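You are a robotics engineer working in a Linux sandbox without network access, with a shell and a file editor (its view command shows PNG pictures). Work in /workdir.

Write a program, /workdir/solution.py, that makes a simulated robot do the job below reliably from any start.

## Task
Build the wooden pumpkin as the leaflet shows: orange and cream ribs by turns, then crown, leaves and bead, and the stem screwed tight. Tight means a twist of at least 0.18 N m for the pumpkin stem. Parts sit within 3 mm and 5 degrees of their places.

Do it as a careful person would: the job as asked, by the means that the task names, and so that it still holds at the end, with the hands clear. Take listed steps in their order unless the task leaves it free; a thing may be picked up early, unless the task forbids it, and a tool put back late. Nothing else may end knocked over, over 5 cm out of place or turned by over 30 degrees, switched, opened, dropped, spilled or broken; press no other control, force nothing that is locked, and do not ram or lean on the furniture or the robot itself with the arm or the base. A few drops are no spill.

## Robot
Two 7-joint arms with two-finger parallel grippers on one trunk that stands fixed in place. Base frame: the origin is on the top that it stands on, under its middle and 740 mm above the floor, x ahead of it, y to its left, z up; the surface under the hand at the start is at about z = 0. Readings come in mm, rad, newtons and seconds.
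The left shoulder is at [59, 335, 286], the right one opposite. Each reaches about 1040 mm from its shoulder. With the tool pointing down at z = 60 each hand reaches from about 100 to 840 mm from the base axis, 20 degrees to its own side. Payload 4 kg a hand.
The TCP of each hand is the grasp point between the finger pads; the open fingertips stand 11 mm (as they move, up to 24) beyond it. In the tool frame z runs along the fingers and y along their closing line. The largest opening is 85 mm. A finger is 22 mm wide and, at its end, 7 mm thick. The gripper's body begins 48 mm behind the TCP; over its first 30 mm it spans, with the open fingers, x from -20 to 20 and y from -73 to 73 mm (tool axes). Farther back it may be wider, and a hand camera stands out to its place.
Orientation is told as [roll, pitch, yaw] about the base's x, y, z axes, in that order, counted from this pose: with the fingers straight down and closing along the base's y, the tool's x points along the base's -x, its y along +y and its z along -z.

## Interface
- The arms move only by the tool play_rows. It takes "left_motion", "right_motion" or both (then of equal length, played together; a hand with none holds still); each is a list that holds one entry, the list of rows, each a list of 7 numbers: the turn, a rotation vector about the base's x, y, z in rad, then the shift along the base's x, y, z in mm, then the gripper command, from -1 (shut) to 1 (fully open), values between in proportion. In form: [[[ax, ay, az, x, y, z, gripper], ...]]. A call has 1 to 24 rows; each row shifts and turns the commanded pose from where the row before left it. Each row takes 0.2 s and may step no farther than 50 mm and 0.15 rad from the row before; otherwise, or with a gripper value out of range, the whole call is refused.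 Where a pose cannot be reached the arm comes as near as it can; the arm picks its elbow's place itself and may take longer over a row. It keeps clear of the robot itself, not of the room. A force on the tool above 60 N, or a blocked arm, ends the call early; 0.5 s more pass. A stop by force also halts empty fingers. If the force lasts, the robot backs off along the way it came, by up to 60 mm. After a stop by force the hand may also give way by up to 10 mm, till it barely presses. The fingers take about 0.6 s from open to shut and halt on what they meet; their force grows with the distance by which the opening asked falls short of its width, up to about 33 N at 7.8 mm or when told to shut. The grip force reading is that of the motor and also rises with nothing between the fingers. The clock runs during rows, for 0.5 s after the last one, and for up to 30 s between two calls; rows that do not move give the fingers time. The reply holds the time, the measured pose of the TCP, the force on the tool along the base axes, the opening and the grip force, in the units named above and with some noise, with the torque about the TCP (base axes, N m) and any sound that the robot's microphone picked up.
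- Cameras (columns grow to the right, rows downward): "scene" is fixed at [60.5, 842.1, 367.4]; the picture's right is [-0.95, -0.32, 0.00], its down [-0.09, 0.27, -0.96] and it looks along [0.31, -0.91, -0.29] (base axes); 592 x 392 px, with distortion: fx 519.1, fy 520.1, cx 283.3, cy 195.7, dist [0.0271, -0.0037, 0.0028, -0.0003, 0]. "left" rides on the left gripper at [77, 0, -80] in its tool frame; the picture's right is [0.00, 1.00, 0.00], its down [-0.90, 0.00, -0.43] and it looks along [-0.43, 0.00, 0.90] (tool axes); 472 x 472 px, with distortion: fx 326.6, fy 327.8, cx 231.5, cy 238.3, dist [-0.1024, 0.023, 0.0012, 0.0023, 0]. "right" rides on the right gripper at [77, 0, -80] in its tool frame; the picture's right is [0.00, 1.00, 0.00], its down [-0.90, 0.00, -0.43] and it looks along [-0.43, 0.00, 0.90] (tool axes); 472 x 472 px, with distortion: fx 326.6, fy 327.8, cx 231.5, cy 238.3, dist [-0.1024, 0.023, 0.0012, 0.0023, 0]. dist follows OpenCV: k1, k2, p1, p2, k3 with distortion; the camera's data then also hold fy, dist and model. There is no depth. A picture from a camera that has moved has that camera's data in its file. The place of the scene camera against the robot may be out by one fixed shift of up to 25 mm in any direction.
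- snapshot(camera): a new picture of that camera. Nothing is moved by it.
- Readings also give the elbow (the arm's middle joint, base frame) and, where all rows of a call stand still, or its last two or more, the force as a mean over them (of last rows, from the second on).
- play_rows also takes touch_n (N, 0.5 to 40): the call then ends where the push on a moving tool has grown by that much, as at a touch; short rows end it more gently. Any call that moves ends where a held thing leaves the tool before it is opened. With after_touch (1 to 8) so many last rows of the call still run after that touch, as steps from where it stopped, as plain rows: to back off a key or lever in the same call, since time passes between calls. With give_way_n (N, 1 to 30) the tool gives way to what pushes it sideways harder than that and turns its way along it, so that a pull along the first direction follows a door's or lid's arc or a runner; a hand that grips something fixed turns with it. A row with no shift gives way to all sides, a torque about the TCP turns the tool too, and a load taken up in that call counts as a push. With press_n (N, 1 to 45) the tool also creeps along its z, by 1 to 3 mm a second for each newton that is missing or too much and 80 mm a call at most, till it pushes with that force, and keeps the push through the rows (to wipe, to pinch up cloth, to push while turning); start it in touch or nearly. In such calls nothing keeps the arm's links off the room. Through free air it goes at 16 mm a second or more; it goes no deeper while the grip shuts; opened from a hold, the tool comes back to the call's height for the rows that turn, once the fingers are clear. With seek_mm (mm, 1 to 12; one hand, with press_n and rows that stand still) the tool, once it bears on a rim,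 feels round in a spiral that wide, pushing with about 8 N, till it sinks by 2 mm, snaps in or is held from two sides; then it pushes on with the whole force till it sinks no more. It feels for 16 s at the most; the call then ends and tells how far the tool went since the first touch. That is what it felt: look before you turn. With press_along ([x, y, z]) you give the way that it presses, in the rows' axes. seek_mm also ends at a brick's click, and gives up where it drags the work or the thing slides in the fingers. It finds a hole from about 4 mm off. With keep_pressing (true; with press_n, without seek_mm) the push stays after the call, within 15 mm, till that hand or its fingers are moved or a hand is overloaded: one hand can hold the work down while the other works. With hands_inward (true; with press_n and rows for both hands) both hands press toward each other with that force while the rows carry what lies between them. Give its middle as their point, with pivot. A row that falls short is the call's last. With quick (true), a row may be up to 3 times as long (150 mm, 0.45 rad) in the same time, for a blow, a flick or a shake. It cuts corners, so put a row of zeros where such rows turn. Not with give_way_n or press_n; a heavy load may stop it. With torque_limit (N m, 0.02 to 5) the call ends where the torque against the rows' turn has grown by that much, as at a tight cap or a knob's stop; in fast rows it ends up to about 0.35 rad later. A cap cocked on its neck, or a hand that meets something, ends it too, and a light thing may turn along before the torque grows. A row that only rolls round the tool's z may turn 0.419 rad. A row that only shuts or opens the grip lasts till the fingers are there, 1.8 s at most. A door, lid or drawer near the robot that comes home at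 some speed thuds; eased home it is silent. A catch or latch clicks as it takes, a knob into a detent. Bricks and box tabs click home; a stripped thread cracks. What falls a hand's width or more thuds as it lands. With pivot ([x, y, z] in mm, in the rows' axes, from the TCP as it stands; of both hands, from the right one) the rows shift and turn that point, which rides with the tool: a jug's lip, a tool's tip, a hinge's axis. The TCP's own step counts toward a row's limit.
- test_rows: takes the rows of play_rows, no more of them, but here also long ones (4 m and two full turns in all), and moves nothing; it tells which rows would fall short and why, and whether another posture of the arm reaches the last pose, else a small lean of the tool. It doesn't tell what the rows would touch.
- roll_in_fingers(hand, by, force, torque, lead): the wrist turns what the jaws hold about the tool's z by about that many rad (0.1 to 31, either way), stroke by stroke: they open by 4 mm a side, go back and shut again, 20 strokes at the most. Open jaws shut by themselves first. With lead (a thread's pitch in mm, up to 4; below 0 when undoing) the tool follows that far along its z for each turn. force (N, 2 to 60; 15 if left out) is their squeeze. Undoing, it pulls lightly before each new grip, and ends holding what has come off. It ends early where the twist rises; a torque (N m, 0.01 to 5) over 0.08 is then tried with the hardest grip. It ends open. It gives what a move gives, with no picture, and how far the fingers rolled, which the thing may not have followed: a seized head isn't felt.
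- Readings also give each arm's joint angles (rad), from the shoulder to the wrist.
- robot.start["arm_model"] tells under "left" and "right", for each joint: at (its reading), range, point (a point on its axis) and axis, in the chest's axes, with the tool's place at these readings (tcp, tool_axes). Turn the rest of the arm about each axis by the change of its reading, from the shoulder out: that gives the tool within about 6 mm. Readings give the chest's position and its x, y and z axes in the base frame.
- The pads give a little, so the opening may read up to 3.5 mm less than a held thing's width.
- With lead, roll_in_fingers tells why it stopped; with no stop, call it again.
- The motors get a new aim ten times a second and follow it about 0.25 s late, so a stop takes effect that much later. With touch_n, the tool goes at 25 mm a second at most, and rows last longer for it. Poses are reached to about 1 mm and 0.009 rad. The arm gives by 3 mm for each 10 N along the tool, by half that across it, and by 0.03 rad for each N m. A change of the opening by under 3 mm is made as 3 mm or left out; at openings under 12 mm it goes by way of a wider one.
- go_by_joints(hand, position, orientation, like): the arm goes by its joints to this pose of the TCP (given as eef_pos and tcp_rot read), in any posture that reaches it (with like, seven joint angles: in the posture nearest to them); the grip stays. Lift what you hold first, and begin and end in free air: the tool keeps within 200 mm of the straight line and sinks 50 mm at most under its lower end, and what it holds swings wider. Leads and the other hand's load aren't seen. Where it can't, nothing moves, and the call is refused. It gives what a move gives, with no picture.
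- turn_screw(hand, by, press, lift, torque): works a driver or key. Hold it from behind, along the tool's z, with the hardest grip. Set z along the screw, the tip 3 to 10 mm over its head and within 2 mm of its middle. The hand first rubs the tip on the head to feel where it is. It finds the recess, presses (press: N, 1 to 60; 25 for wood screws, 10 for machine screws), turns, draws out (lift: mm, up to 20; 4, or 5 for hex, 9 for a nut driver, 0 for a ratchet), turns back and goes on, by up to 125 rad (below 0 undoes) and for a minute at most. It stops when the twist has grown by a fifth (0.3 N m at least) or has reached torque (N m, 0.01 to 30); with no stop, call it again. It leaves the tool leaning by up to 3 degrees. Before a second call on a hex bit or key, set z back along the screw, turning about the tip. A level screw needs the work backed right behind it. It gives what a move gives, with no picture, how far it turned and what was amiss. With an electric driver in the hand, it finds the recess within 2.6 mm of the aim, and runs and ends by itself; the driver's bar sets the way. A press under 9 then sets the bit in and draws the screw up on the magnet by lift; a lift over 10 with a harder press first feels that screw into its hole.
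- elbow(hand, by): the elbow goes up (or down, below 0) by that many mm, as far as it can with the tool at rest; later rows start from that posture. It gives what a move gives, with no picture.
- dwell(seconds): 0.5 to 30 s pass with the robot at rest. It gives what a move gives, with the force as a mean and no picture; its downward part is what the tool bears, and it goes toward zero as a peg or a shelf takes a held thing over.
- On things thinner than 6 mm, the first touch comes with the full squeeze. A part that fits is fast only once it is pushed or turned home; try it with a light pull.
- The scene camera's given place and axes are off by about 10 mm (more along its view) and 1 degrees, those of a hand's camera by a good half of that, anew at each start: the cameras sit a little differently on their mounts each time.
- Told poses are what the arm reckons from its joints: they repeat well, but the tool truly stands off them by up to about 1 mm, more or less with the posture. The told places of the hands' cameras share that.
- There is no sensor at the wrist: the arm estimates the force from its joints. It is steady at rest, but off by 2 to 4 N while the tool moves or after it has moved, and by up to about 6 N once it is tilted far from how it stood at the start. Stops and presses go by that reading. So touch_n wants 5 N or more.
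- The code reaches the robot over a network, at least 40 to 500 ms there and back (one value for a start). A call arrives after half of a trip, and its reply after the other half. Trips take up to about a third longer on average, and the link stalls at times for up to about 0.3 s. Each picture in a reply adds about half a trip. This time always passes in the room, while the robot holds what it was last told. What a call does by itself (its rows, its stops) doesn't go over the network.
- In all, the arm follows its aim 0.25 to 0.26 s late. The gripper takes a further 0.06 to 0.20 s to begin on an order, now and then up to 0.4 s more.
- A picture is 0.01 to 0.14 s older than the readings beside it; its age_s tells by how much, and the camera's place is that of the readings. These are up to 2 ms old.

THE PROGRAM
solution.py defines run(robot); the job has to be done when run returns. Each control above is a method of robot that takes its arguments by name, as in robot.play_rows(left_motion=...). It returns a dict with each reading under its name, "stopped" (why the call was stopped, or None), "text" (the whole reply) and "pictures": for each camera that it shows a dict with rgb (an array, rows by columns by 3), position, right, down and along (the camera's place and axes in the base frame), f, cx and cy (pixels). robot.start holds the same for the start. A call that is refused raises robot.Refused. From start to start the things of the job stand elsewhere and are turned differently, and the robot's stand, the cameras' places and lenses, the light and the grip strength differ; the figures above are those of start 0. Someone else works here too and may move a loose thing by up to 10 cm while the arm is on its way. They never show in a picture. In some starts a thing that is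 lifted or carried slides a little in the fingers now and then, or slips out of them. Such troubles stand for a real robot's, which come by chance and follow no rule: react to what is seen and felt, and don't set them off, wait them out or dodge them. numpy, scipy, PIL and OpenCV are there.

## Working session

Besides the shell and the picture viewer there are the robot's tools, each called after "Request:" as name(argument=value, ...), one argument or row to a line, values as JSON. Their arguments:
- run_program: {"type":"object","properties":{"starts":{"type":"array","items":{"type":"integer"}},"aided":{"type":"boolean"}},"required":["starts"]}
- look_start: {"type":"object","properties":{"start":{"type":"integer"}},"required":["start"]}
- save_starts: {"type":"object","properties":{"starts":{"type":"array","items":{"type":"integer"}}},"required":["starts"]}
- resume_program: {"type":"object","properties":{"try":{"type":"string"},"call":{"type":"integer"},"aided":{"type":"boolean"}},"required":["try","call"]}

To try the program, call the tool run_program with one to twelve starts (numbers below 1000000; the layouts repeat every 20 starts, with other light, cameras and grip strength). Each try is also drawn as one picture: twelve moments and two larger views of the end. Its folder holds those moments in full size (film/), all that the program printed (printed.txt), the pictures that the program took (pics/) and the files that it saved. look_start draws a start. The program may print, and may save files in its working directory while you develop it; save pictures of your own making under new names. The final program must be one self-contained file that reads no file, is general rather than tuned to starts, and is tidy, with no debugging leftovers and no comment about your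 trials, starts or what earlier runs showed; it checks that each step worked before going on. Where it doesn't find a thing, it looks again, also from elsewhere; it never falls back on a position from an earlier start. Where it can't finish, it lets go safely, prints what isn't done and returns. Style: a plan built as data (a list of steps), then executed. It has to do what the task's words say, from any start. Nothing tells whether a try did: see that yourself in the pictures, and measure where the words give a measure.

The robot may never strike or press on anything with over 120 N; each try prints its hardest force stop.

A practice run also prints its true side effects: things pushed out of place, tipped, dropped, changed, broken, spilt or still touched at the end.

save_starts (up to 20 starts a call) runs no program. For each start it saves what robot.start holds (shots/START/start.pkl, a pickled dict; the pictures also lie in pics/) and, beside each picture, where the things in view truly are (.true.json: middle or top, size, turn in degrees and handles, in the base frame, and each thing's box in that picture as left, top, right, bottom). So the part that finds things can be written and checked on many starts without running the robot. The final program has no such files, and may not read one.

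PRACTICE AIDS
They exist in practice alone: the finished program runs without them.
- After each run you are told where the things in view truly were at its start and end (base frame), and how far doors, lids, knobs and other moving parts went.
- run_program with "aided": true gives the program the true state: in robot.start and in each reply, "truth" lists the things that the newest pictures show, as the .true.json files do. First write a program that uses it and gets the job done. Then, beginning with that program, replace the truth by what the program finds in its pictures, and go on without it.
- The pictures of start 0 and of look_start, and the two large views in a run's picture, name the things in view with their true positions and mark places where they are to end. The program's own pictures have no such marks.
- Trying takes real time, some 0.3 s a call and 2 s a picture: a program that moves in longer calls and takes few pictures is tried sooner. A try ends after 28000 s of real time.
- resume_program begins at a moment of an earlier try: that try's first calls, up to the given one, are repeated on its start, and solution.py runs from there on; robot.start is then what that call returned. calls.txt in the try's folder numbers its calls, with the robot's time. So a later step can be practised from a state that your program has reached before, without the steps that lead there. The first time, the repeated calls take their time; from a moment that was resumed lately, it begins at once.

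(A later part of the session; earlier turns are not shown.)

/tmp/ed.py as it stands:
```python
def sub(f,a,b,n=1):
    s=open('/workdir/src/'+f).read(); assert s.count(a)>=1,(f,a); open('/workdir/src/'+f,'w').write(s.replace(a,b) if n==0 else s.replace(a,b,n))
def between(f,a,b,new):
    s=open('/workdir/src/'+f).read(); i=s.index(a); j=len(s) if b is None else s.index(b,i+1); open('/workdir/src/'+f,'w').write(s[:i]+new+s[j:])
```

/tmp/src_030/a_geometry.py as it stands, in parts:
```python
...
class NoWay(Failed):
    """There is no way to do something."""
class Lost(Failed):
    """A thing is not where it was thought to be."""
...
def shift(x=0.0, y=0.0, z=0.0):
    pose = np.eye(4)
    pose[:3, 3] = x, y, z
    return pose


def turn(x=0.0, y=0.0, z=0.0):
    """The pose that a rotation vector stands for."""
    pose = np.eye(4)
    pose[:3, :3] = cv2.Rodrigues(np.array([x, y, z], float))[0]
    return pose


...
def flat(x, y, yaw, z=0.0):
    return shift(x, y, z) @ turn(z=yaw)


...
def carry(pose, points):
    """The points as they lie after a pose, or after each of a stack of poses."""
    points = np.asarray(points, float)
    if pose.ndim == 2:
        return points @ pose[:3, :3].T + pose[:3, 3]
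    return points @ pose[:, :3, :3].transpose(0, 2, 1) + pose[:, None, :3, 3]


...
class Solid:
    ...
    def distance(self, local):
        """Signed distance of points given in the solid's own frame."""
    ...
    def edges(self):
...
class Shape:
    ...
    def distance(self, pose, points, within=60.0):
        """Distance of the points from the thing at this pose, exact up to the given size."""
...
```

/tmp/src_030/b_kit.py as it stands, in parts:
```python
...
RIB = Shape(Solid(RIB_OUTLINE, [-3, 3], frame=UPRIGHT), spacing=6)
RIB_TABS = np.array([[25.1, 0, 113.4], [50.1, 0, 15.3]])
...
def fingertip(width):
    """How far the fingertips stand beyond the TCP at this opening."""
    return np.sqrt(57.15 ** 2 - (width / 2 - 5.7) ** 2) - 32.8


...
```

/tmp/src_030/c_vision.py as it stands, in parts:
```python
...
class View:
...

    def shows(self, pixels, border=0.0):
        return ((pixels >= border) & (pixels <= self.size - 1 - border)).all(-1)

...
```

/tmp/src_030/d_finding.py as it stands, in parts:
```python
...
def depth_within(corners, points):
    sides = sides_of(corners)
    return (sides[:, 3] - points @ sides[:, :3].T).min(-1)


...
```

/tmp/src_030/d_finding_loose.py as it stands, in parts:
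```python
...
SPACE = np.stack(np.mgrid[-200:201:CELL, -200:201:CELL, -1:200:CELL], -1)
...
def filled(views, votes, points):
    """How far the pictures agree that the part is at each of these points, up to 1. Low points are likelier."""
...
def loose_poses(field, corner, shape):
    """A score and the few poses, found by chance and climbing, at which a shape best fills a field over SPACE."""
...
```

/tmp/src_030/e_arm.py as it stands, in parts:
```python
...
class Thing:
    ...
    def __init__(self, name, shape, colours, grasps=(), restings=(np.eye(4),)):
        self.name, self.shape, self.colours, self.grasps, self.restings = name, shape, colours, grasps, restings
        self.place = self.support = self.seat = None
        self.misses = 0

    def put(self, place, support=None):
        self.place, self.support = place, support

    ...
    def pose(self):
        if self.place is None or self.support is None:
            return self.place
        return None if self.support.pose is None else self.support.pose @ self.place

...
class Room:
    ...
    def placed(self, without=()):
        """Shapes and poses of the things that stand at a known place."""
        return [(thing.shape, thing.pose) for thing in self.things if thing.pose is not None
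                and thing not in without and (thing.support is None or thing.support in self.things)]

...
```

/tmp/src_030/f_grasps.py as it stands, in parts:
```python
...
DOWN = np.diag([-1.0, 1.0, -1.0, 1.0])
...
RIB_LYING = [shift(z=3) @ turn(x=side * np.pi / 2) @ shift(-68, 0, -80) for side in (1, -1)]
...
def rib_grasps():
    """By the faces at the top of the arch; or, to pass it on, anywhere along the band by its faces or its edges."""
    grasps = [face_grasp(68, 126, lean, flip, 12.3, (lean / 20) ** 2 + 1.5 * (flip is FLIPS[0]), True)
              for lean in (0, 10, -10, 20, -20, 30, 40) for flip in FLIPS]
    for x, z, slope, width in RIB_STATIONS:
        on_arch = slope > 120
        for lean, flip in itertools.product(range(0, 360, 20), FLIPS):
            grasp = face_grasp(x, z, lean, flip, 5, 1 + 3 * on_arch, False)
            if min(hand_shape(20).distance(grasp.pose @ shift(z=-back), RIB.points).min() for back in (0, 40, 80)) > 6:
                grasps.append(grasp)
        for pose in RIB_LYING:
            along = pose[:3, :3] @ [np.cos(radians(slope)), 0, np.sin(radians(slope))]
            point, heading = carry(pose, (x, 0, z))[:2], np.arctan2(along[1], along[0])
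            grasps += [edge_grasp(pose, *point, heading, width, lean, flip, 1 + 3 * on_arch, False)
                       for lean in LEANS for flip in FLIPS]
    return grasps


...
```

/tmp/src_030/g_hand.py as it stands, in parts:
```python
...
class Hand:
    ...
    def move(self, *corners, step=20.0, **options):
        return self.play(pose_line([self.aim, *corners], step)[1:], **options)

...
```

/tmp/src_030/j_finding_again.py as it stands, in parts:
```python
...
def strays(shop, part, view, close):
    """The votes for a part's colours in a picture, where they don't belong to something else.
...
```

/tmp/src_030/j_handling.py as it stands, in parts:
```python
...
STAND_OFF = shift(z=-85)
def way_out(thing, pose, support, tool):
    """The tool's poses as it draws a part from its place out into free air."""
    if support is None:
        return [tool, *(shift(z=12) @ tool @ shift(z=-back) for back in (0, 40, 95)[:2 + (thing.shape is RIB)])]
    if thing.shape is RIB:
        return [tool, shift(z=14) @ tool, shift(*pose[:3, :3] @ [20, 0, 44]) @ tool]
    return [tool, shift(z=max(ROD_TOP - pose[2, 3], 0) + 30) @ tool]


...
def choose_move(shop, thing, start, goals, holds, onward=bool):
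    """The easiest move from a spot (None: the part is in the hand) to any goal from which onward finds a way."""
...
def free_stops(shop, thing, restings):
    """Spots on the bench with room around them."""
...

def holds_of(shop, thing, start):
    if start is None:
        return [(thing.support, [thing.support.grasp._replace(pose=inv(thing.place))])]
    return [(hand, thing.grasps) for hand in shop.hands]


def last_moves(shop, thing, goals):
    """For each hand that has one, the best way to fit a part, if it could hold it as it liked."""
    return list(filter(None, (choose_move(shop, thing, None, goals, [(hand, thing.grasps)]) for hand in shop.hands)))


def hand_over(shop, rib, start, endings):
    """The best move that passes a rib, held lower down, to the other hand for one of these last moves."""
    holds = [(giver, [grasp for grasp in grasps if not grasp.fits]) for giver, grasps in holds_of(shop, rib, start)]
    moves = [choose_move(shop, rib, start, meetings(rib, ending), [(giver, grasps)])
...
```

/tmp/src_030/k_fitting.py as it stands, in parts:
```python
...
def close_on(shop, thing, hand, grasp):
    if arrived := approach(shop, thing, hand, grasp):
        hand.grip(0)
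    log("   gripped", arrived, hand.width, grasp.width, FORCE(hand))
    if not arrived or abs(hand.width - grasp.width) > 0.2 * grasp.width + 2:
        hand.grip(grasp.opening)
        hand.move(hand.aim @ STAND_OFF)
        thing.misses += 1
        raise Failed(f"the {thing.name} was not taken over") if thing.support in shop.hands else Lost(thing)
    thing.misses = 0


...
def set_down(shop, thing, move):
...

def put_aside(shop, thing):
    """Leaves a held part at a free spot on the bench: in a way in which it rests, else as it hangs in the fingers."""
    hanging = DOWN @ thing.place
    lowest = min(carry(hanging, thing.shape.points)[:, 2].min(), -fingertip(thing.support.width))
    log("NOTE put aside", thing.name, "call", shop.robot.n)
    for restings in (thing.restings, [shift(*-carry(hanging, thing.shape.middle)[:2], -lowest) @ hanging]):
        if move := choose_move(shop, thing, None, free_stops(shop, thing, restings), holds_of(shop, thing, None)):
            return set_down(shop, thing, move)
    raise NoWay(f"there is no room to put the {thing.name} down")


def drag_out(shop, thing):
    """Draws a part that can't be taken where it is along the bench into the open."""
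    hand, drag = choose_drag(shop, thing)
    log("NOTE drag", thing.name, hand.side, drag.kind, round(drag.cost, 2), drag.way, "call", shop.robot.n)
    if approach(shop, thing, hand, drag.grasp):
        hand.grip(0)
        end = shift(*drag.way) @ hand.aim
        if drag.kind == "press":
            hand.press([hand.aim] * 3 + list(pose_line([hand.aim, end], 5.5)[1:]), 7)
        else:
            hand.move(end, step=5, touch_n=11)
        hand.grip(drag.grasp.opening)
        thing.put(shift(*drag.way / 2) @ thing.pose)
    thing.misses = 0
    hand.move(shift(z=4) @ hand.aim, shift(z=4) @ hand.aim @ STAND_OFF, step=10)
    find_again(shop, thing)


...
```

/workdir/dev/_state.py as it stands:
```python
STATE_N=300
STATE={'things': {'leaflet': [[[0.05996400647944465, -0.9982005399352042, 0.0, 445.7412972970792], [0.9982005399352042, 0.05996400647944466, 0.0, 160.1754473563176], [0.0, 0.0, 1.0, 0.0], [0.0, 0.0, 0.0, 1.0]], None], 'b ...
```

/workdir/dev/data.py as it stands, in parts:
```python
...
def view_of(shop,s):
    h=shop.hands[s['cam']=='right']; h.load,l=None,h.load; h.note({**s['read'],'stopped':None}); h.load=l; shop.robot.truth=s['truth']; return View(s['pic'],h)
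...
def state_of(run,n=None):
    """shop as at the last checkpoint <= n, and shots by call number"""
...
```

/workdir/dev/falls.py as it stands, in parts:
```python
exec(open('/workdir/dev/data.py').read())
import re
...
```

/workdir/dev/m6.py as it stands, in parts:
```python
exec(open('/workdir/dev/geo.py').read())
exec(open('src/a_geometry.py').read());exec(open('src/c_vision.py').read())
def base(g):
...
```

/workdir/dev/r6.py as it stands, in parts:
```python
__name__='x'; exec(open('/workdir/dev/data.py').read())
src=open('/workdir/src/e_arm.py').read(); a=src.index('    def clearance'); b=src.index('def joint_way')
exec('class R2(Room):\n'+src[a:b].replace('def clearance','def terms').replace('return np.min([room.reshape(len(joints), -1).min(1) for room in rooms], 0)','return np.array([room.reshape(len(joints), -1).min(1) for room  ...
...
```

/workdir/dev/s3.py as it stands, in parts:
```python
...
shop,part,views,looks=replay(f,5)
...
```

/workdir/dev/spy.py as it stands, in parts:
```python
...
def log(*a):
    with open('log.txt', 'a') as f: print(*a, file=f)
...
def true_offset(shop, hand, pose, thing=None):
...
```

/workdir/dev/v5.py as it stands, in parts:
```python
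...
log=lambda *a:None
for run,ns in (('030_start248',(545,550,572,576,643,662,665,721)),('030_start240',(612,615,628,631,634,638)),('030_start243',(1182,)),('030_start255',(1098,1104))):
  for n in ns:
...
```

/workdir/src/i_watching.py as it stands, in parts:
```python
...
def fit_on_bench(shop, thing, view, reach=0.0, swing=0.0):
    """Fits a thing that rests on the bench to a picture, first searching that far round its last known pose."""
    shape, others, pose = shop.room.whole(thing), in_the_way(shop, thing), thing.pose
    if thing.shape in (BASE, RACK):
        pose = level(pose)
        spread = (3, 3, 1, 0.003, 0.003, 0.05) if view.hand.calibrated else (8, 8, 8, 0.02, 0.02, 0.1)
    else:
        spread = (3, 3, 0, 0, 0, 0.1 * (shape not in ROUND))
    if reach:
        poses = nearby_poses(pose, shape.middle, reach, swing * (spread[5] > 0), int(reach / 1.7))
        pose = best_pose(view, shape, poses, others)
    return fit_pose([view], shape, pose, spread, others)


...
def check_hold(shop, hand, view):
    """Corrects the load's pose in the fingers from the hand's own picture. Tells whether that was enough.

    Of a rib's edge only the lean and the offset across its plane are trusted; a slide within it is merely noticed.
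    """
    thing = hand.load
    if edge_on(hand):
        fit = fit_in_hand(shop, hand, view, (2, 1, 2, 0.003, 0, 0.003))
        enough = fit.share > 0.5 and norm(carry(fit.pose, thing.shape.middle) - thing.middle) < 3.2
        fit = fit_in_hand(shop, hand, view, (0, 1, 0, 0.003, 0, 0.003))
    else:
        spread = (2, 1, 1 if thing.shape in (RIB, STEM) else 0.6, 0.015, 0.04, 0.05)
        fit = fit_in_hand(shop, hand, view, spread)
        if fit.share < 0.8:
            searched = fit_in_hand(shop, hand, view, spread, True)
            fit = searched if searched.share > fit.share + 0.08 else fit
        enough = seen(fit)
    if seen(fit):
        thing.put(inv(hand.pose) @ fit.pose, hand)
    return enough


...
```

```bash
cd /workdir; cat > /tmp/e1.py <<'E'
exec(open('/workdir/dev/ed.py').read())
sub('i_watching.py','''        spread = (3, 3, 1, 0.003, 0.003, 0.05) if view.hand.calibrated''','''        spread = (3, 3, 1, 0, 0, 0.05) if view.hand.calibrated''')
sub('i_watching.py','''    Of a rib's edge only the lean and the offset across its plane are trusted; a slide within it is merely noticed.''','''    Of a rib's edge only the offset across its plane is trusted; a slide within that plane is merely noticed.''')
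sub('i_watching.py','(2, 1, 2, 0.003, 0, 0.003)','(2, 1, 2, 0, 0, 0)')
sub('i_watching.py','(0, 1, 0, 0.003, 0, 0.003)','(0, 1, 0, 0, 0, 0)')
sub('f_grasps.py','''    """By the faces at the top of the arch; or, to pass it on, anywhere along the band by its faces or its edges."""''','''    """By the faces at the top of the arch; or, to pass it on, anywhere along the band by its faces or its edges.

    Not by the edges at its two ends, where a finger would ride up the bevel of a tab.
    """''')
sub('f_grasps.py','''        for pose in RIB_LYING:
            along''','''        for pose in RIB_LYING * int(x > RIB_TABS[:, 0].max()):
            along''')
sub('j_handling.py','''def holds_of(shop, thing, start):
    if start is None:
        return [(thing.support, [thing.support.grasp._replace(pose=inv(thing.place))])]
    return [(hand, thing.grasps) for hand in shop.hands]
''','''def holds_of(shop, thing, start):
    """For each hand, the grasps it may use at a spot: a little higher on a small part that lies on something.

    Those that have just missed the part cost more.
    """
    if start is None:
        return [(thing.support, [thing.support.grasp._replace(pose=inv(thing.place))])]
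    perched = thing.shape is not RIB and carry(start.pose, thing.shape.points)[:, 2].min() > 6
    lift = shift(*3 * perched * start.pose[2, :3])
    grasps = [grasp._replace(pose=lift @ grasp.pose,
                             cost=grasp.cost + 3 * sum(norm(grasp.pose[:3, 3] - miss) < 15 for miss in thing.missed))
              for grasp in thing.grasps]
    return [(hand, grasps) for hand in shop.hands]
''')
sub('e_arm.py','''        self.misses = 0
''','''        self.misses, self.missed, self.checked = 0, [], False
''')
sub('k_fitting.py','''        hand.move(hand.aim @ STAND_OFF)
        thing.misses += 1
''','''        hand.move(hand.aim @ STAND_OFF)
        thing.misses += 1
        thing.missed.append(grasp.pose[:3, 3])
''')
sub('k_fitting.py','''else Lost(thing)
    thing.misses = 0
''','''else Lost(thing)
    thing.misses = 0
''')
sub('j_handling.py','''    if support is None:
        return [tool, *(shift(z=12) @ tool @ shift(z=-back) for back in (0, 40, 95)[:2 + (thing.shape is RIB)])]
    if thing.shape is RIB:
        return [tool, shift(z=14) @ tool, shift(*pose[:3, :3] @ [20, 0, 44]) @ tool]
''','''    if thing.shape is RIB and pose[2, 2] > 0.96:
        return [tool, shift(z=14) @ tool, shift(*pose[:3, :3] @ [20, 0, 44]) @ tool]
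    if support is None:
        return [tool, *(shift(z=12) @ tool @ shift(z=-back) for back in (0, 40, 95)[:2 + (thing.shape is RIB)])]
''')
between('k_fitting.py','def put_aside','def drag_out','''def hanging(thing, lean):
    """How a held part meets the bench when the hand leans so far to its side."""
    tool = turn(x=lean) @ DOWN
    lowest = carry(tool, np.vstack([carry(thing.place, thing.shape.points), (0, 0, fingertip(0))]))[:, 2].min()
    return shift(*-carry(tool @ thing.place, thing.shape.middle)[:2], -lowest) @ tool @ thing.place


def put_aside(shop, thing):
    """Leaves a held part at a free spot on the bench: in a way in which it rests, else as it hangs in the fingers.

    A rib is then leant over, so that it falls flat and does not roll away.
    """
    leans = [(-0.9, 0.9), (-0.5, 0.5)] * (thing.shape is RIB) + [(0,)]
    log("NOTE put aside", thing.name, "call", shop.robot.n)
    for restings in (thing.restings, *([hanging(thing, lean) for lean in pair] for pair in leans)):
        if move := choose_move(shop, thing, None, free_stops(shop, thing, restings), holds_of(shop, thing, None)):
            return set_down(shop, thing, move)
    raise NoWay(f"there is no room to put the {thing.name} down")


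''')
E
python /tmp/e1.py; grep -n "missed\|misses" src/*.py | cut -c1-150
```

```text
src/e_arm.py:73:        self.misses, self.missed, self.checked = 0, [], False
src/e_arm.py:168:    Most are picked by chance, so that a second search may find what the first has missed.
src/j_handling.py:45:    """The same for taking it; each grasp that has missed it where it lies asks for more."""
src/j_handling.py:48:    return room_at(shop, hand, thing, grasp, start) - 4 * thing.misses * (start.place is thing.pose)
src/j_handling.py:124:    Those that have just missed the part cost more.
src/j_handling.py:131:                             cost=grasp.cost + 3 * sum(norm(grasp.pose[:3, 3] - miss) < 15 for miss in thing.missed))
src/k_fitting.py:11:        thing.misses += 1
src/k_fitting.py:28:        thing.misses += 1
src/k_fitting.py:29:        thing.missed.append(grasp.pose[:3, 3])
src/k_fitting.py:31:    thing.misses = 0
src/k_fitting.py:59:    if not check_hold(shop, hand, hand.look()) or edge_on(hand) or thing.misses:
src/k_fitting.py:71:    thing.misses = 0
src/k_fitting.py:109:    thing.misses = 0
src/k_fitting.py:241:        thing.misses += 2
src/k_fitting.py:257:        badly_held = thing.support in shop.hands and thing.misses > 1
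```

```bash
cd /workdir; export OMP_NUM_THREADS=1; cat > /tmp/e2.py <<'E'
exec(open('/workdir/dev/ed.py').read())
sub('j_handling.py','''    grasps = [grasp._replace(pose=lift @ grasp.pose,
                             cost=grasp.cost + 3 * sum(norm(grasp.pose[:3, 3] - miss) < 15 for miss in thing.missed))
              for grasp in thing.grasps]
''','''    costs = [grasp.cost + 3 * sum(norm(grasp.pose[:3, 3] - at) < 15 for at in thing.missed) for grasp in thing.grasps]
    grasps = [grasp._replace(pose=lift @ grasp.pose, cost=cost) for grasp, cost in zip(thing.grasps, costs)]
''')
sub('j_handling.py','Those that have just missed the part cost more.','Those that have missed the part before cost more.')
sub('c_vision.py','''    def shows(self''','''    def ground(self):
        """For each pixel the point that it looks at in the plane of the bench top; far off if it looks up."""
        pixels = np.float32(np.indices(self.size).T.reshape(-1, 1, 2))
        rays = cv2.undistortPoints((pixels - self.centre) / self.focal, np.eye(3), np.array(self.dist))[:, 0]
        rays = np.column_stack([rays, np.ones(len(rays))]) @ self.pose[:3, :3].T
        eye = self.pose[:3, 3]
        return (eye + rays * eye[2] / np.maximum(-rays[:, 2:], 1e-3)).reshape(*self.size[::-1], 3)

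    def shows(self''')
E
python /tmp/e2.py; cat dev/falls.py; cat > dev/v6.py <<'E'
exec(open('/workdir/dev/data.py').read())
log=lambda *a:None
def strays2(shop,part,view,close):
    v=strays(shop,part,view,close); return v*(depth_within(shop.room.bench,view.ground())>0)
def filled2(views, votes, points):
    return filled(views,votes,points)+points[...,2]/700
for run,name,n0,sets in (('030_start240','crown',606,[(612,628),(612,628,631),(612,628,631,634,638)]),('030_start243','bead',1176,[(1182,1185)]),('030_start255','bead',1092,[(1098,1101)]),('030_start248','orange rib 2',643,[(545,643),(545,643,662)])):
  shop,S=state_of(run,n0); part=shop.things[name]; last=part.pose; point=part.middle*(1,1,0); part.put(flat(*point[:2],0)@part.restings[0])
  for ns in sets:
    views=[view_of(shop,S[n]) for n in ns]
    t=time.time(); votes=[np.float32(strays2(shop,part,v,False)) for v in views]; cells=SPACE+point
    gap=np.minimum(cells[...,2],shop.room.distance(cells,shop.room.placed([part]),12)); t1=time.time()-t
    for nm,field in (('old',filled(views,votes,cells)),('new',filled2(views,votes,cells)-np.abs(gap)/700)):
        field=field*(depth_within(shop.room.bench,cells[:,:,:1])>0)
        score,poses=loose_poses(field,cells[0,0,0],part.shape)
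        print(run[-3:],ns,nm,round(score,2),carry(poses[0],part.shape.middle),true_offset(shop,None,poses[0],part),round(t1,1),flush=True)
E
timeout 500 python dev/v6.py
```

```text
exec(open('/workdir/dev/data.py').read())
import re
def falls(pattern='025*', what='rib'):
    """(run, part, mishap call, [(call, point, spotted)]) for each search after a mishap"""
    out=[]
    for d in sorted(glob.glob('/workdir/runs/'+pattern)):
        cur=None
        for l in open(d+'/log.txt'):
            if m:=re.match(r"MISHAP Lost\('the (.*) is not where it was'\) call (\d+)",l): cur=(d.split('/')[-1],m[1],int(m[2]),[]); out.append(cur)
            elif cur and (m:=re.match(r"   search part (.*) at \[(.*)\] (\w+) call (\d+)",l)): cur[3].append((int(m[4]),np.array(m[2].split(),float),m[3]=='True'))
            elif not l.startswith((' ','checkpoint')): cur=None
    return [f for f in out if what in f[1] and f[3]]
def replay(f,nmax=4):
    run,name,n,looks=f; shop,S=state_of(run,n); part=shop.things[name]; part.put(flat(*part.middle[:2],0)@part.restings[0]); part.seat=None
    views=[view_of(shop,S[min(k for k in S if k>c)]) for c,_,_ in looks[:nmax]]
    return shop,part,views,looks[:nmax]
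240 (612, 628) old 0.48 [324.06   7.44  92.55] TRUE [-41.06  -9.44  53.45] tilt 11 (mine 110.3) yaw 135.0 (mine -76.9) 1.8
240 (612, 628) new 0.64 [280.54  -4.31 141.71] TRUE [2.46 2.31 4.29] tilt 11 (mine 114.9) yaw 135.0 (mine -74.8) 1.8
240 (612, 628, 631) old 0.26 [285.78  -3.76 135.14] TRUE [-2.78  1.76 10.86] tilt 11 (mine 62.5) yaw 135.0 (mine -72.6) 2.2
240 (612, 628, 631) new 0.45 [281.43  -2.65 140.57] TRUE [1.57 0.65 5.43] tilt 11 (mine 117.8) yaw 135.0 (mine -70.7) 2.2
240 (612, 628, 631, 634, 638) old 0.35 [301.73  -3.98 132.12] TRUE [-18.73   1.98  13.88] tilt 11 (mine 85.4) yaw 135.0 (mine -106.0) 3.2
240 (612, 628, 631, 634, 638) new 0.54 [294.77  -7.19 148.12] TRUE [-11.77   5.19  -2.12] tilt 11 (mine 125.1) yaw 135.0 (mine 80.1) 3.2
243 (1182, 1185) old 0.18 [159.84 -54.62  32.6 ] TRUE [ 196.16 -232.38  -11.6 ] tilt 0 (mine 92.5) yaw -99.0 (mine 139.5) 1.5
243 (1182, 1185) new 0.23 [173.07 -66.9   48.69] TRUE [ 182.93 -220.1   -27.69] tilt 0 (mine 110.8) yaw -99.0 (mine -59.9) 1.5
255 (1098, 1101) old 0.27 [ 576.18 -466.24    9.71] TRUE [ 14.82  40.24 107.29] tilt 0 (mine 95.4) yaw 102.0 (mine -139.3) 1.6
255 (1098, 1101) new 0.28 [ 546.07 -390.4    43.32] TRUE [ 44.93 -35.6   73.68] tilt 0 (mine 123.8) yaw 102.0 (mine 66.5) 1.6
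248 (545, 643) old 0.52 [296.42 268.83  55.93] TRUE [11.58 -3.83 29.07] tilt 3 (mine 13.5) yaw -6.0 (mine 171.8) 1.6
248 (545, 643) new 0.61 [320.12 268.63 138.82] TRUE [-12.12  -3.63 -53.82] tilt 3 (mine 141.8) yaw -6.0 (mine -8.6) 1.6
248 (545, 643, 662) old 0.45 [309.24 267.3   89.33] TRUE [-1.24 -2.3  -4.33] tilt 3 (mine 157.3) yaw -6.0 (mine -10.4) 2.2
248 (545, 643, 662) new 0.54 [310.4  267.4   93.32] TRUE [-2.4  -2.4  -8.32] tilt 3 (mine 156.2) yaw -6.0 (mine -9.8) 2.2
```

```bash
cd /workdir && wc -l src/*.py && cat src/d_finding_loose.py && cat src/j_finding_again.py
```

```text
   235 src/a_geometry.py
   100 src/b_kit.py
   176 src/c_vision.py
   143 src/d_finding.py
    75 src/d_finding_loose.py
   219 src/e_arm.py
    85 src/f_grasps.py
   114 src/g_hand.py
   168 src/h_moving.py
   181 src/i_watching.py
   189 src/j_finding_again.py
   224 src/j_handling.py
   345 src/k_fitting.py
   120 src/l_plan.py
  2374 total


# ------------------------------------------------------------------ finding a part that lies anyhow

SPACE = np.stack(np.mgrid[-200:201:CELL, -200:201:CELL, -1:200:CELL], -1)


def stray_votes(view, colours, others):
    """For each pixel 1 for these colours, -1 for the bench top. Others (colours, shape, pose) account for theirs."""
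    own, bench = likeness(view, colours), likeness(view, ["bench"])
    for shown, shape, pose in [*others, (COLOURS, *view.fingers)]:
        there = covered(view, [(shape, pose)])
        if there.any():
            own, bench = np.maximum(own - there * likeness(view, shown), 0), bench * ~there
    return cv2.GaussianBlur(np.float32(own - bench), (0, 0), 1.0)


def filled(views, votes, points):
    """How far the pictures agree that the part is at each of these points, up to 1. Low points are likelier."""
    total, weight, table = 0.0, 0.6, points.reshape(len(points), -1, 3)
    for view, image in zip(views, votes):
        pixels = view.pixels(table)
        nearness = view.shows(pixels) * np.minimum(330 / norm(table - view.pose[:3, 3], axis=-1), 1.2) ** 2
        vote = view.sample(image, pixels)
        total, weight = total + nearness * np.minimum(vote, 2 * vote), weight + nearness
    return (total / weight).reshape(points.shape[:-1]) - points[..., 2] / 700


def loose_poses(field, corner, shape):
    """A score and the few poses, found by chance and climbing, at which a shape best fills a field over SPACE."""
    chance = np.random.default_rng(0)
    inner = chance.uniform(shape.low, shape.high, (3000, 3))
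    inner = inner[shape.distance(np.eye(4), inner) < -1][:60] - shape.middle
    size = norm(inner, axis=1).max()
    seeds = corner + CELL * np.argwhere(field >= 0.5 * field.max() - 0.01)
    turns = Rotation.random(30000, random_state=chance)
    middles = chance.choice(seeds, len(turns)) - turns.apply(chance.choice(inner, len(turns)))

    def scores(turns, middles, image):
        cells = (inner @ turns.as_matrix().transpose(0, 2, 1) + middles[:, None] - corner) / CELL
        return map_coordinates(image, cells.T, order=1, cval=-1).mean(0)

    for reach, count in ((6, 400), (4, 200), (3, 100), (2, 60), (1, 60)):
        image = gaussian_filter(np.maximum(field, -0.5 / reach), (reach - 1) / CELL)
        best = np.argsort(-scores(turns, middles, image))[:count]
        turns, middles = turns[best], middles[best]
        for _ in range(8):
            parents = np.repeat(np.arange(count), 12)
            steps = chance.normal(size=(len(parents), 6)) * reach * np.tile(np.linspace(0, 1, 12), count)[:, None]
            turns, middles = Rotation.from_rotvec(steps[:, 3:] / size) * turns[parents], middles[parents] + steps[:, :3]
            found = scores(turns, middles, image).reshape(count, 12)
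            best = 12 * np.arange(count) + found.argmax(1)
            turns, middles = turns[best], middles[best]
    poses = []
    for k in np.argsort(-found.max(1)):
        pose = shift(*middles[k]) @ turn(*turns[k].as_rotvec()) @ shift(*-shape.middle)
        if len(poses) < 4 and all(shape.distance(other, carry(pose, shape.points)).max() > 5 for other in poses):
            poses.append(pose)
    return found.max(), poses


def right_way_up(thing, pose):
    """Of the poses in which a part looks the same, the one that is most like its first way of resting."""
    if thing.shape is RIB:
        return pose
    turned_over = shift(z=thing.shape.high[2]) @ turn(x=np.pi)
    alike = [turn(z=k * FLATS) for k in range(6)] if thing.shape is STEM else [np.eye(4), turned_over]
    return max((pose @ change for change in alike), key=lambda variant: variant[2, :3] @ thing.restings[0][2, :3])


def levelled(thing, pose):
    """The pose tipped about the part's middle till the part lies as it would on a flat top."""
    up = max((pose[:3, :3] @ resting[2, :3] for resting in thing.restings), key=lambda up: up[2])
    middle, tip = carry(pose, thing.shape.middle), unit(np.cross(up, (0, 0, 1))) * np.arccos(min(up[2], 1))
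    return shift(*middle) @ turn(*tip) @ shift(*-middle) @ pose


# ------------------------------------------------------------------ looking for things

# Where the hands look round from before anything is known: ahead, aside, up, the first yaw and the lean in degrees.
LOOKOUTS = [(350, 170, 440, 20, -8), (330, 80, 470, 50, 8)]
PUMPKIN_RANGE = Shape(Solid(circle(200, 24), [0, 215]))


def look_round(hand, lookout):
    """Pictures all round from high over the bench."""
    (x, y, z, first_yaw, lean), outward, views = lookout, hand.outward, []
    poses = [flat(x, outward * y, outward * radians(yaw), z) @ turn(y=radians(lean)) @ DOWN
             for yaw in range(first_yaw, 331, 70)]
    for posture in hand.arm.inverse(np.array([*poses, flat(375, outward * 240, outward * np.pi, 430) @ DOWN]))[0]:
        if stopped := hand.follow([hand.posture, posture]):
            raise Failed(stopped)
        if len(views) < len(poses):
            views.append(hand.look())
    return views


def guess_pose(shop, thing, views, allowed=1.0):
    """Where the pictures' colours put a thing that rests on the bench, or None."""
    allowed = np.float32(depth_within(shop.room.bench, GRID) > 12) * allowed
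    shape, members = shop.room.whole(thing), family(shop, thing)
    colours = {colour for member in members for colour in member.colours}
    known = shop.room.placed(members) + shop.room.fixed
    score, pose = likely_pose(views, shape, colours, thing.restings, known, allowed)
    log("   guess", thing.name, round(score, 2), carry(pose, shape.middle), round(np.degrees(yaw_of(pose))))
    return pose if score > 0.3 else None


def size_up(shop, views, names):
    """Finds the bench, these big things and the wall behind the leaflet. Tells whether all were found."""
    room, things = shop.room, [shop.things[name] for name in names]
    room.bench = bench_outline(views)
    for thing in things:
        thing.put(guess_pose(shop, thing, views))
    if any(thing.pose is None for thing in things):
        return False
    room.wall = max(sides_of(room.bench), key=lambda side: side[:3] @ shop.things["leaflet"].pose[:3, 0])
    doubt = 5 if all(hand.calibrated for hand in shop.hands) else 18
    room.wall[3] = max(room.wall[3] - doubt, *(room.wall[:3] @ hand.arm.shoulder + 92 for hand in shop.hands))
    choose_rests(shop)
    return True


def colour_share(view, thing):
    """How much of a thing's middle plane shows its colours."""
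    pixels = view.pixels(carry(thing.pose, thing.shape.points))
    return view.sample(colour_votes(view, thing.colours, []), pixels[None])[0, :, 0].mean()


def settle(shop, thing, view, pose):
    """Fits a thing to a close picture from a guess, which may be turned end for end or, for the base, by some slots."""
    before, fits = thing.pose, []
    ways = 10 if thing is shop.base and shop.room.on(thing) else 1 if thing.shape in ROUND else 2
    for way in range(ways):
        thing.put(pivoted(pose, thing.shape.middle, 2 * np.pi * way / ways))
        fit = fit_on_bench(shop, thing, view, 15, SLOT_ANGLE / 2 if thing is shop.base else 0.25)
        thing.put(fit.pose)
        fits.append((fit.share + 0.2 * sum(colour_share(view, part) for part in shop.room.on(thing)), fit))
    fit = max(fits, key=lambda scored: scored[0])[1]
    log("   settle", thing.name, [(round(a, 2), round(b.share, 2), b.count) for a, b in fits], true_offset(shop, None, fit.pose, thing))
    thing.put(fit.pose if fit.share > 0.6 and seen(fit) else before)
    return thing.place is fit.pose


def least_seen(shop, thing, views, hope):
    """The point of the bench round which most hope is left that the pictures have not ruled out."""
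    known = shop.room.placed(family(shop, thing))
    weight = from_above(views, [colour_votes(view, thing.colours, known) for view in views], 0)[1]
    left = hope * np.exp(-weight / 0.5) * (shop.room.distance(GRID + (0, 0, 5), known + shop.room.fixed, 20) > 10)
    return GRID.reshape(-1, 3)[(cv2.GaussianBlur(left, (0, 0), 50 / CELL) * (left > 0.3 * hope)).argmax()]


def hopes(shop, thing):
    """For each cell of the grid, how likely the thing is there: on the bench, and near its last place."""
    hope = 1.0 * (depth_within(shop.room.bench, GRID) > 12)
    return hope if thing.pose is None else hope / (1 + (norm((GRID - thing.middle)[..., :2], axis=-1) / 150) ** 4)


def search(shop, thing, views=()):
    """Finds a thing on the bench: in the given pictures, else round its last place, else where no picture has shown."""
    views, allowed, hope = list(views), np.ones(GRID.shape[:2], np.float32), hopes(shop, thing)
    for _ in range(16):
        pose = guess_pose(shop, thing, views, allowed) if views else None
        point = least_seen(shop, thing, views, hope) if pose is None else carry(pose, thing.shape.middle)
        distance = 400 if pose is None else 190 + norm(thing.shape.high - thing.shape.middle)
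        distance += 140 * bool(shop.room.unsure)
        log("   search", thing.name, "at", point, distance, "call", shop.robot.n)
        with suppress(NoWay):
            views.append(look_at(shop, point, distance, leaning(unlike=views[-1:]), without=family(shop, thing)))
            if pose is not None and settle(shop, thing, views[-1], pose):
                return
        near = norm((GRID - point)[..., :2], axis=-1) < 30
        hope[near] = 0
        allowed[near] *= 1 if pose is None else 0.6
    raise NoWay(f"the {thing.name} is not to be found")


def strays(shop, part, view, close):
    """The votes for a part's colours in a picture, where they don't belong to something else.

    From afar the drawings on the leaflet could pass for the part; from close by they can't.
    """
    own_colours = {RACK: ["beech"], LEAFLET: ["paper"] if close else COLOURS}
    others = [(own_colours.get(thing.shape, thing.colours), thing.shape, thing.pose)
              for thing in shop.room.things if thing is not part and thing.pose is not None]
    return stray_votes(view, part.colours, others + [(COLOURS, *fixed) for fixed in shop.room.fixed])


def settle_anyhow(shop, part, views, poses):
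    """Fits a part to close pictures from several sides: lying flat if it seems to, else from one of these poses."""
    others, middle = in_the_way(shop, part), carry(poses[0], part.shape.middle)
    poses = [right_way_up(part, pose) for pose in poses]
    fits = [fit_pose(views, part.shape, pose, (4, 4, 4, 0.1, 0.1, 0.1), others, stages=(4, 3, 2, 1, 0))
            for pose in (*poses, levelled(part, poses[0]))]
    lying = guess_pose(shop, part, views, np.float32(norm((GRID - middle)[..., :2], axis=-1) < 80))
    if lying is not None:
        fit = fit_pose(views, part.shape, lying, (4, 4, 0, 0, 0, 0.1), others, stages=(4, 3, 2, 1, 0))
        fits.append(fit._replace(share=fit.share + 0.06))
    fit = max(fits, key=lambda fit: fit.share * (fit.count >= 50))
    log("   anyhow", part.name, [(round(f.share, 2), f.count) for f in fits], lying is not None, true_offset(shop, None, fit.pose, part))
    if fit.share > 0.72 and fit.count >= 50:
        part.put(fit.pose)
    return part.place is fit.pose


def revealing(part, pose, views):
    """The wish for a slanting view from a new side that shows a part at this pose well: a rib by its face."""
    def cost(cameras):
        edgewise = 1 - np.abs(cameras[:, :3, 2] @ pose[:3, 1]) if part.shape is RIB else 0
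        return leaning((-20, 0), views)(cameras) + 5 * edgewise
    return cost


def search_part(shop, part):
    """Finds a part that may have fallen, and so may lie flat, stand on edge or lean on something."""
    views, votes, close, doubted, poses = [], [], [], [], []
    hope, point, spotted = hopes(shop, part), part.middle * (1, 1, 0), False
    for _ in range(18):
        log("   search part", part.name, "at", point, spotted, "call", shop.robot.n)
        distance = 200 + norm(part.shape.high - part.shape.middle) if spotted else 400
        wish = revealing(part, poses[0], views[-3:]) if spotted else leaning(unlike=views[-1:])
        with suppress(NoWay):
            views.append(look_at(shop, point, distance, wish, without=[part]))
            votes.append(strays(shop, part, views[-1], spotted))
            close += [(point, views[-1])] if spotted else []
        cells = SPACE + point * (1, 1, 0)
        field = filled(views, votes, cells) * (depth_within(shop.room.bench, cells[:, :, :1]) > 0)
        for spot in doubted:
            field[norm(cells - spot, axis=-1) < 60] *= 0.7
        score, poses = loose_poses(field, cells[0, 0, 0], part.shape)
        hope[norm((GRID - point)[..., :2], axis=-1) < 30] = 0
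        spotted = score > 0.2
        point = carry(poses[0], part.shape.middle) if spotted else least_seen(shop, part, views, hope)
        near = [view for target, view in close if norm(target - point) < 90]
        log("      score", round(score, 2), point, len(near))
        if spotted and len(near) >= 2:
            if settle_anyhow(shop, part, near[-3:], poses):
                return
            doubted.append(point)
    raise NoWay(f"the {part.name} is not to be found")


def find_again(shop, thing):
    """Finds a thing that has been moved or has slipped from the fingers."""
    if thing is shop.base:
        shop.room.unsure = [(PUMPKIN_RANGE, thing.pose)]
        for hand in shop.hands:
            rest(shop, hand)
    for hand in shop.hands:
        if hand.load is None:
            hand.grip(85)
    if thing.shape in (BASE, RACK):
        search(shop, thing)
        shop.room.unsure = []
        return
    if thing.seat and norm((thing.pose - thing.seat.pose)[:2, 3]) < 40:
        thing.put(thing.seat.place, thing.seat.support)
        view = look_at(shop, thing.middle, 250, leaning((0, 20)), without=[thing])
        measure(shop, thing.support, view)
        if sits(shop, thing, view):
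            return
    thing.put(flat(*thing.middle[:2], 0) @ thing.restings[0])
    thing.seat = None
    search_part(shop, thing)
```

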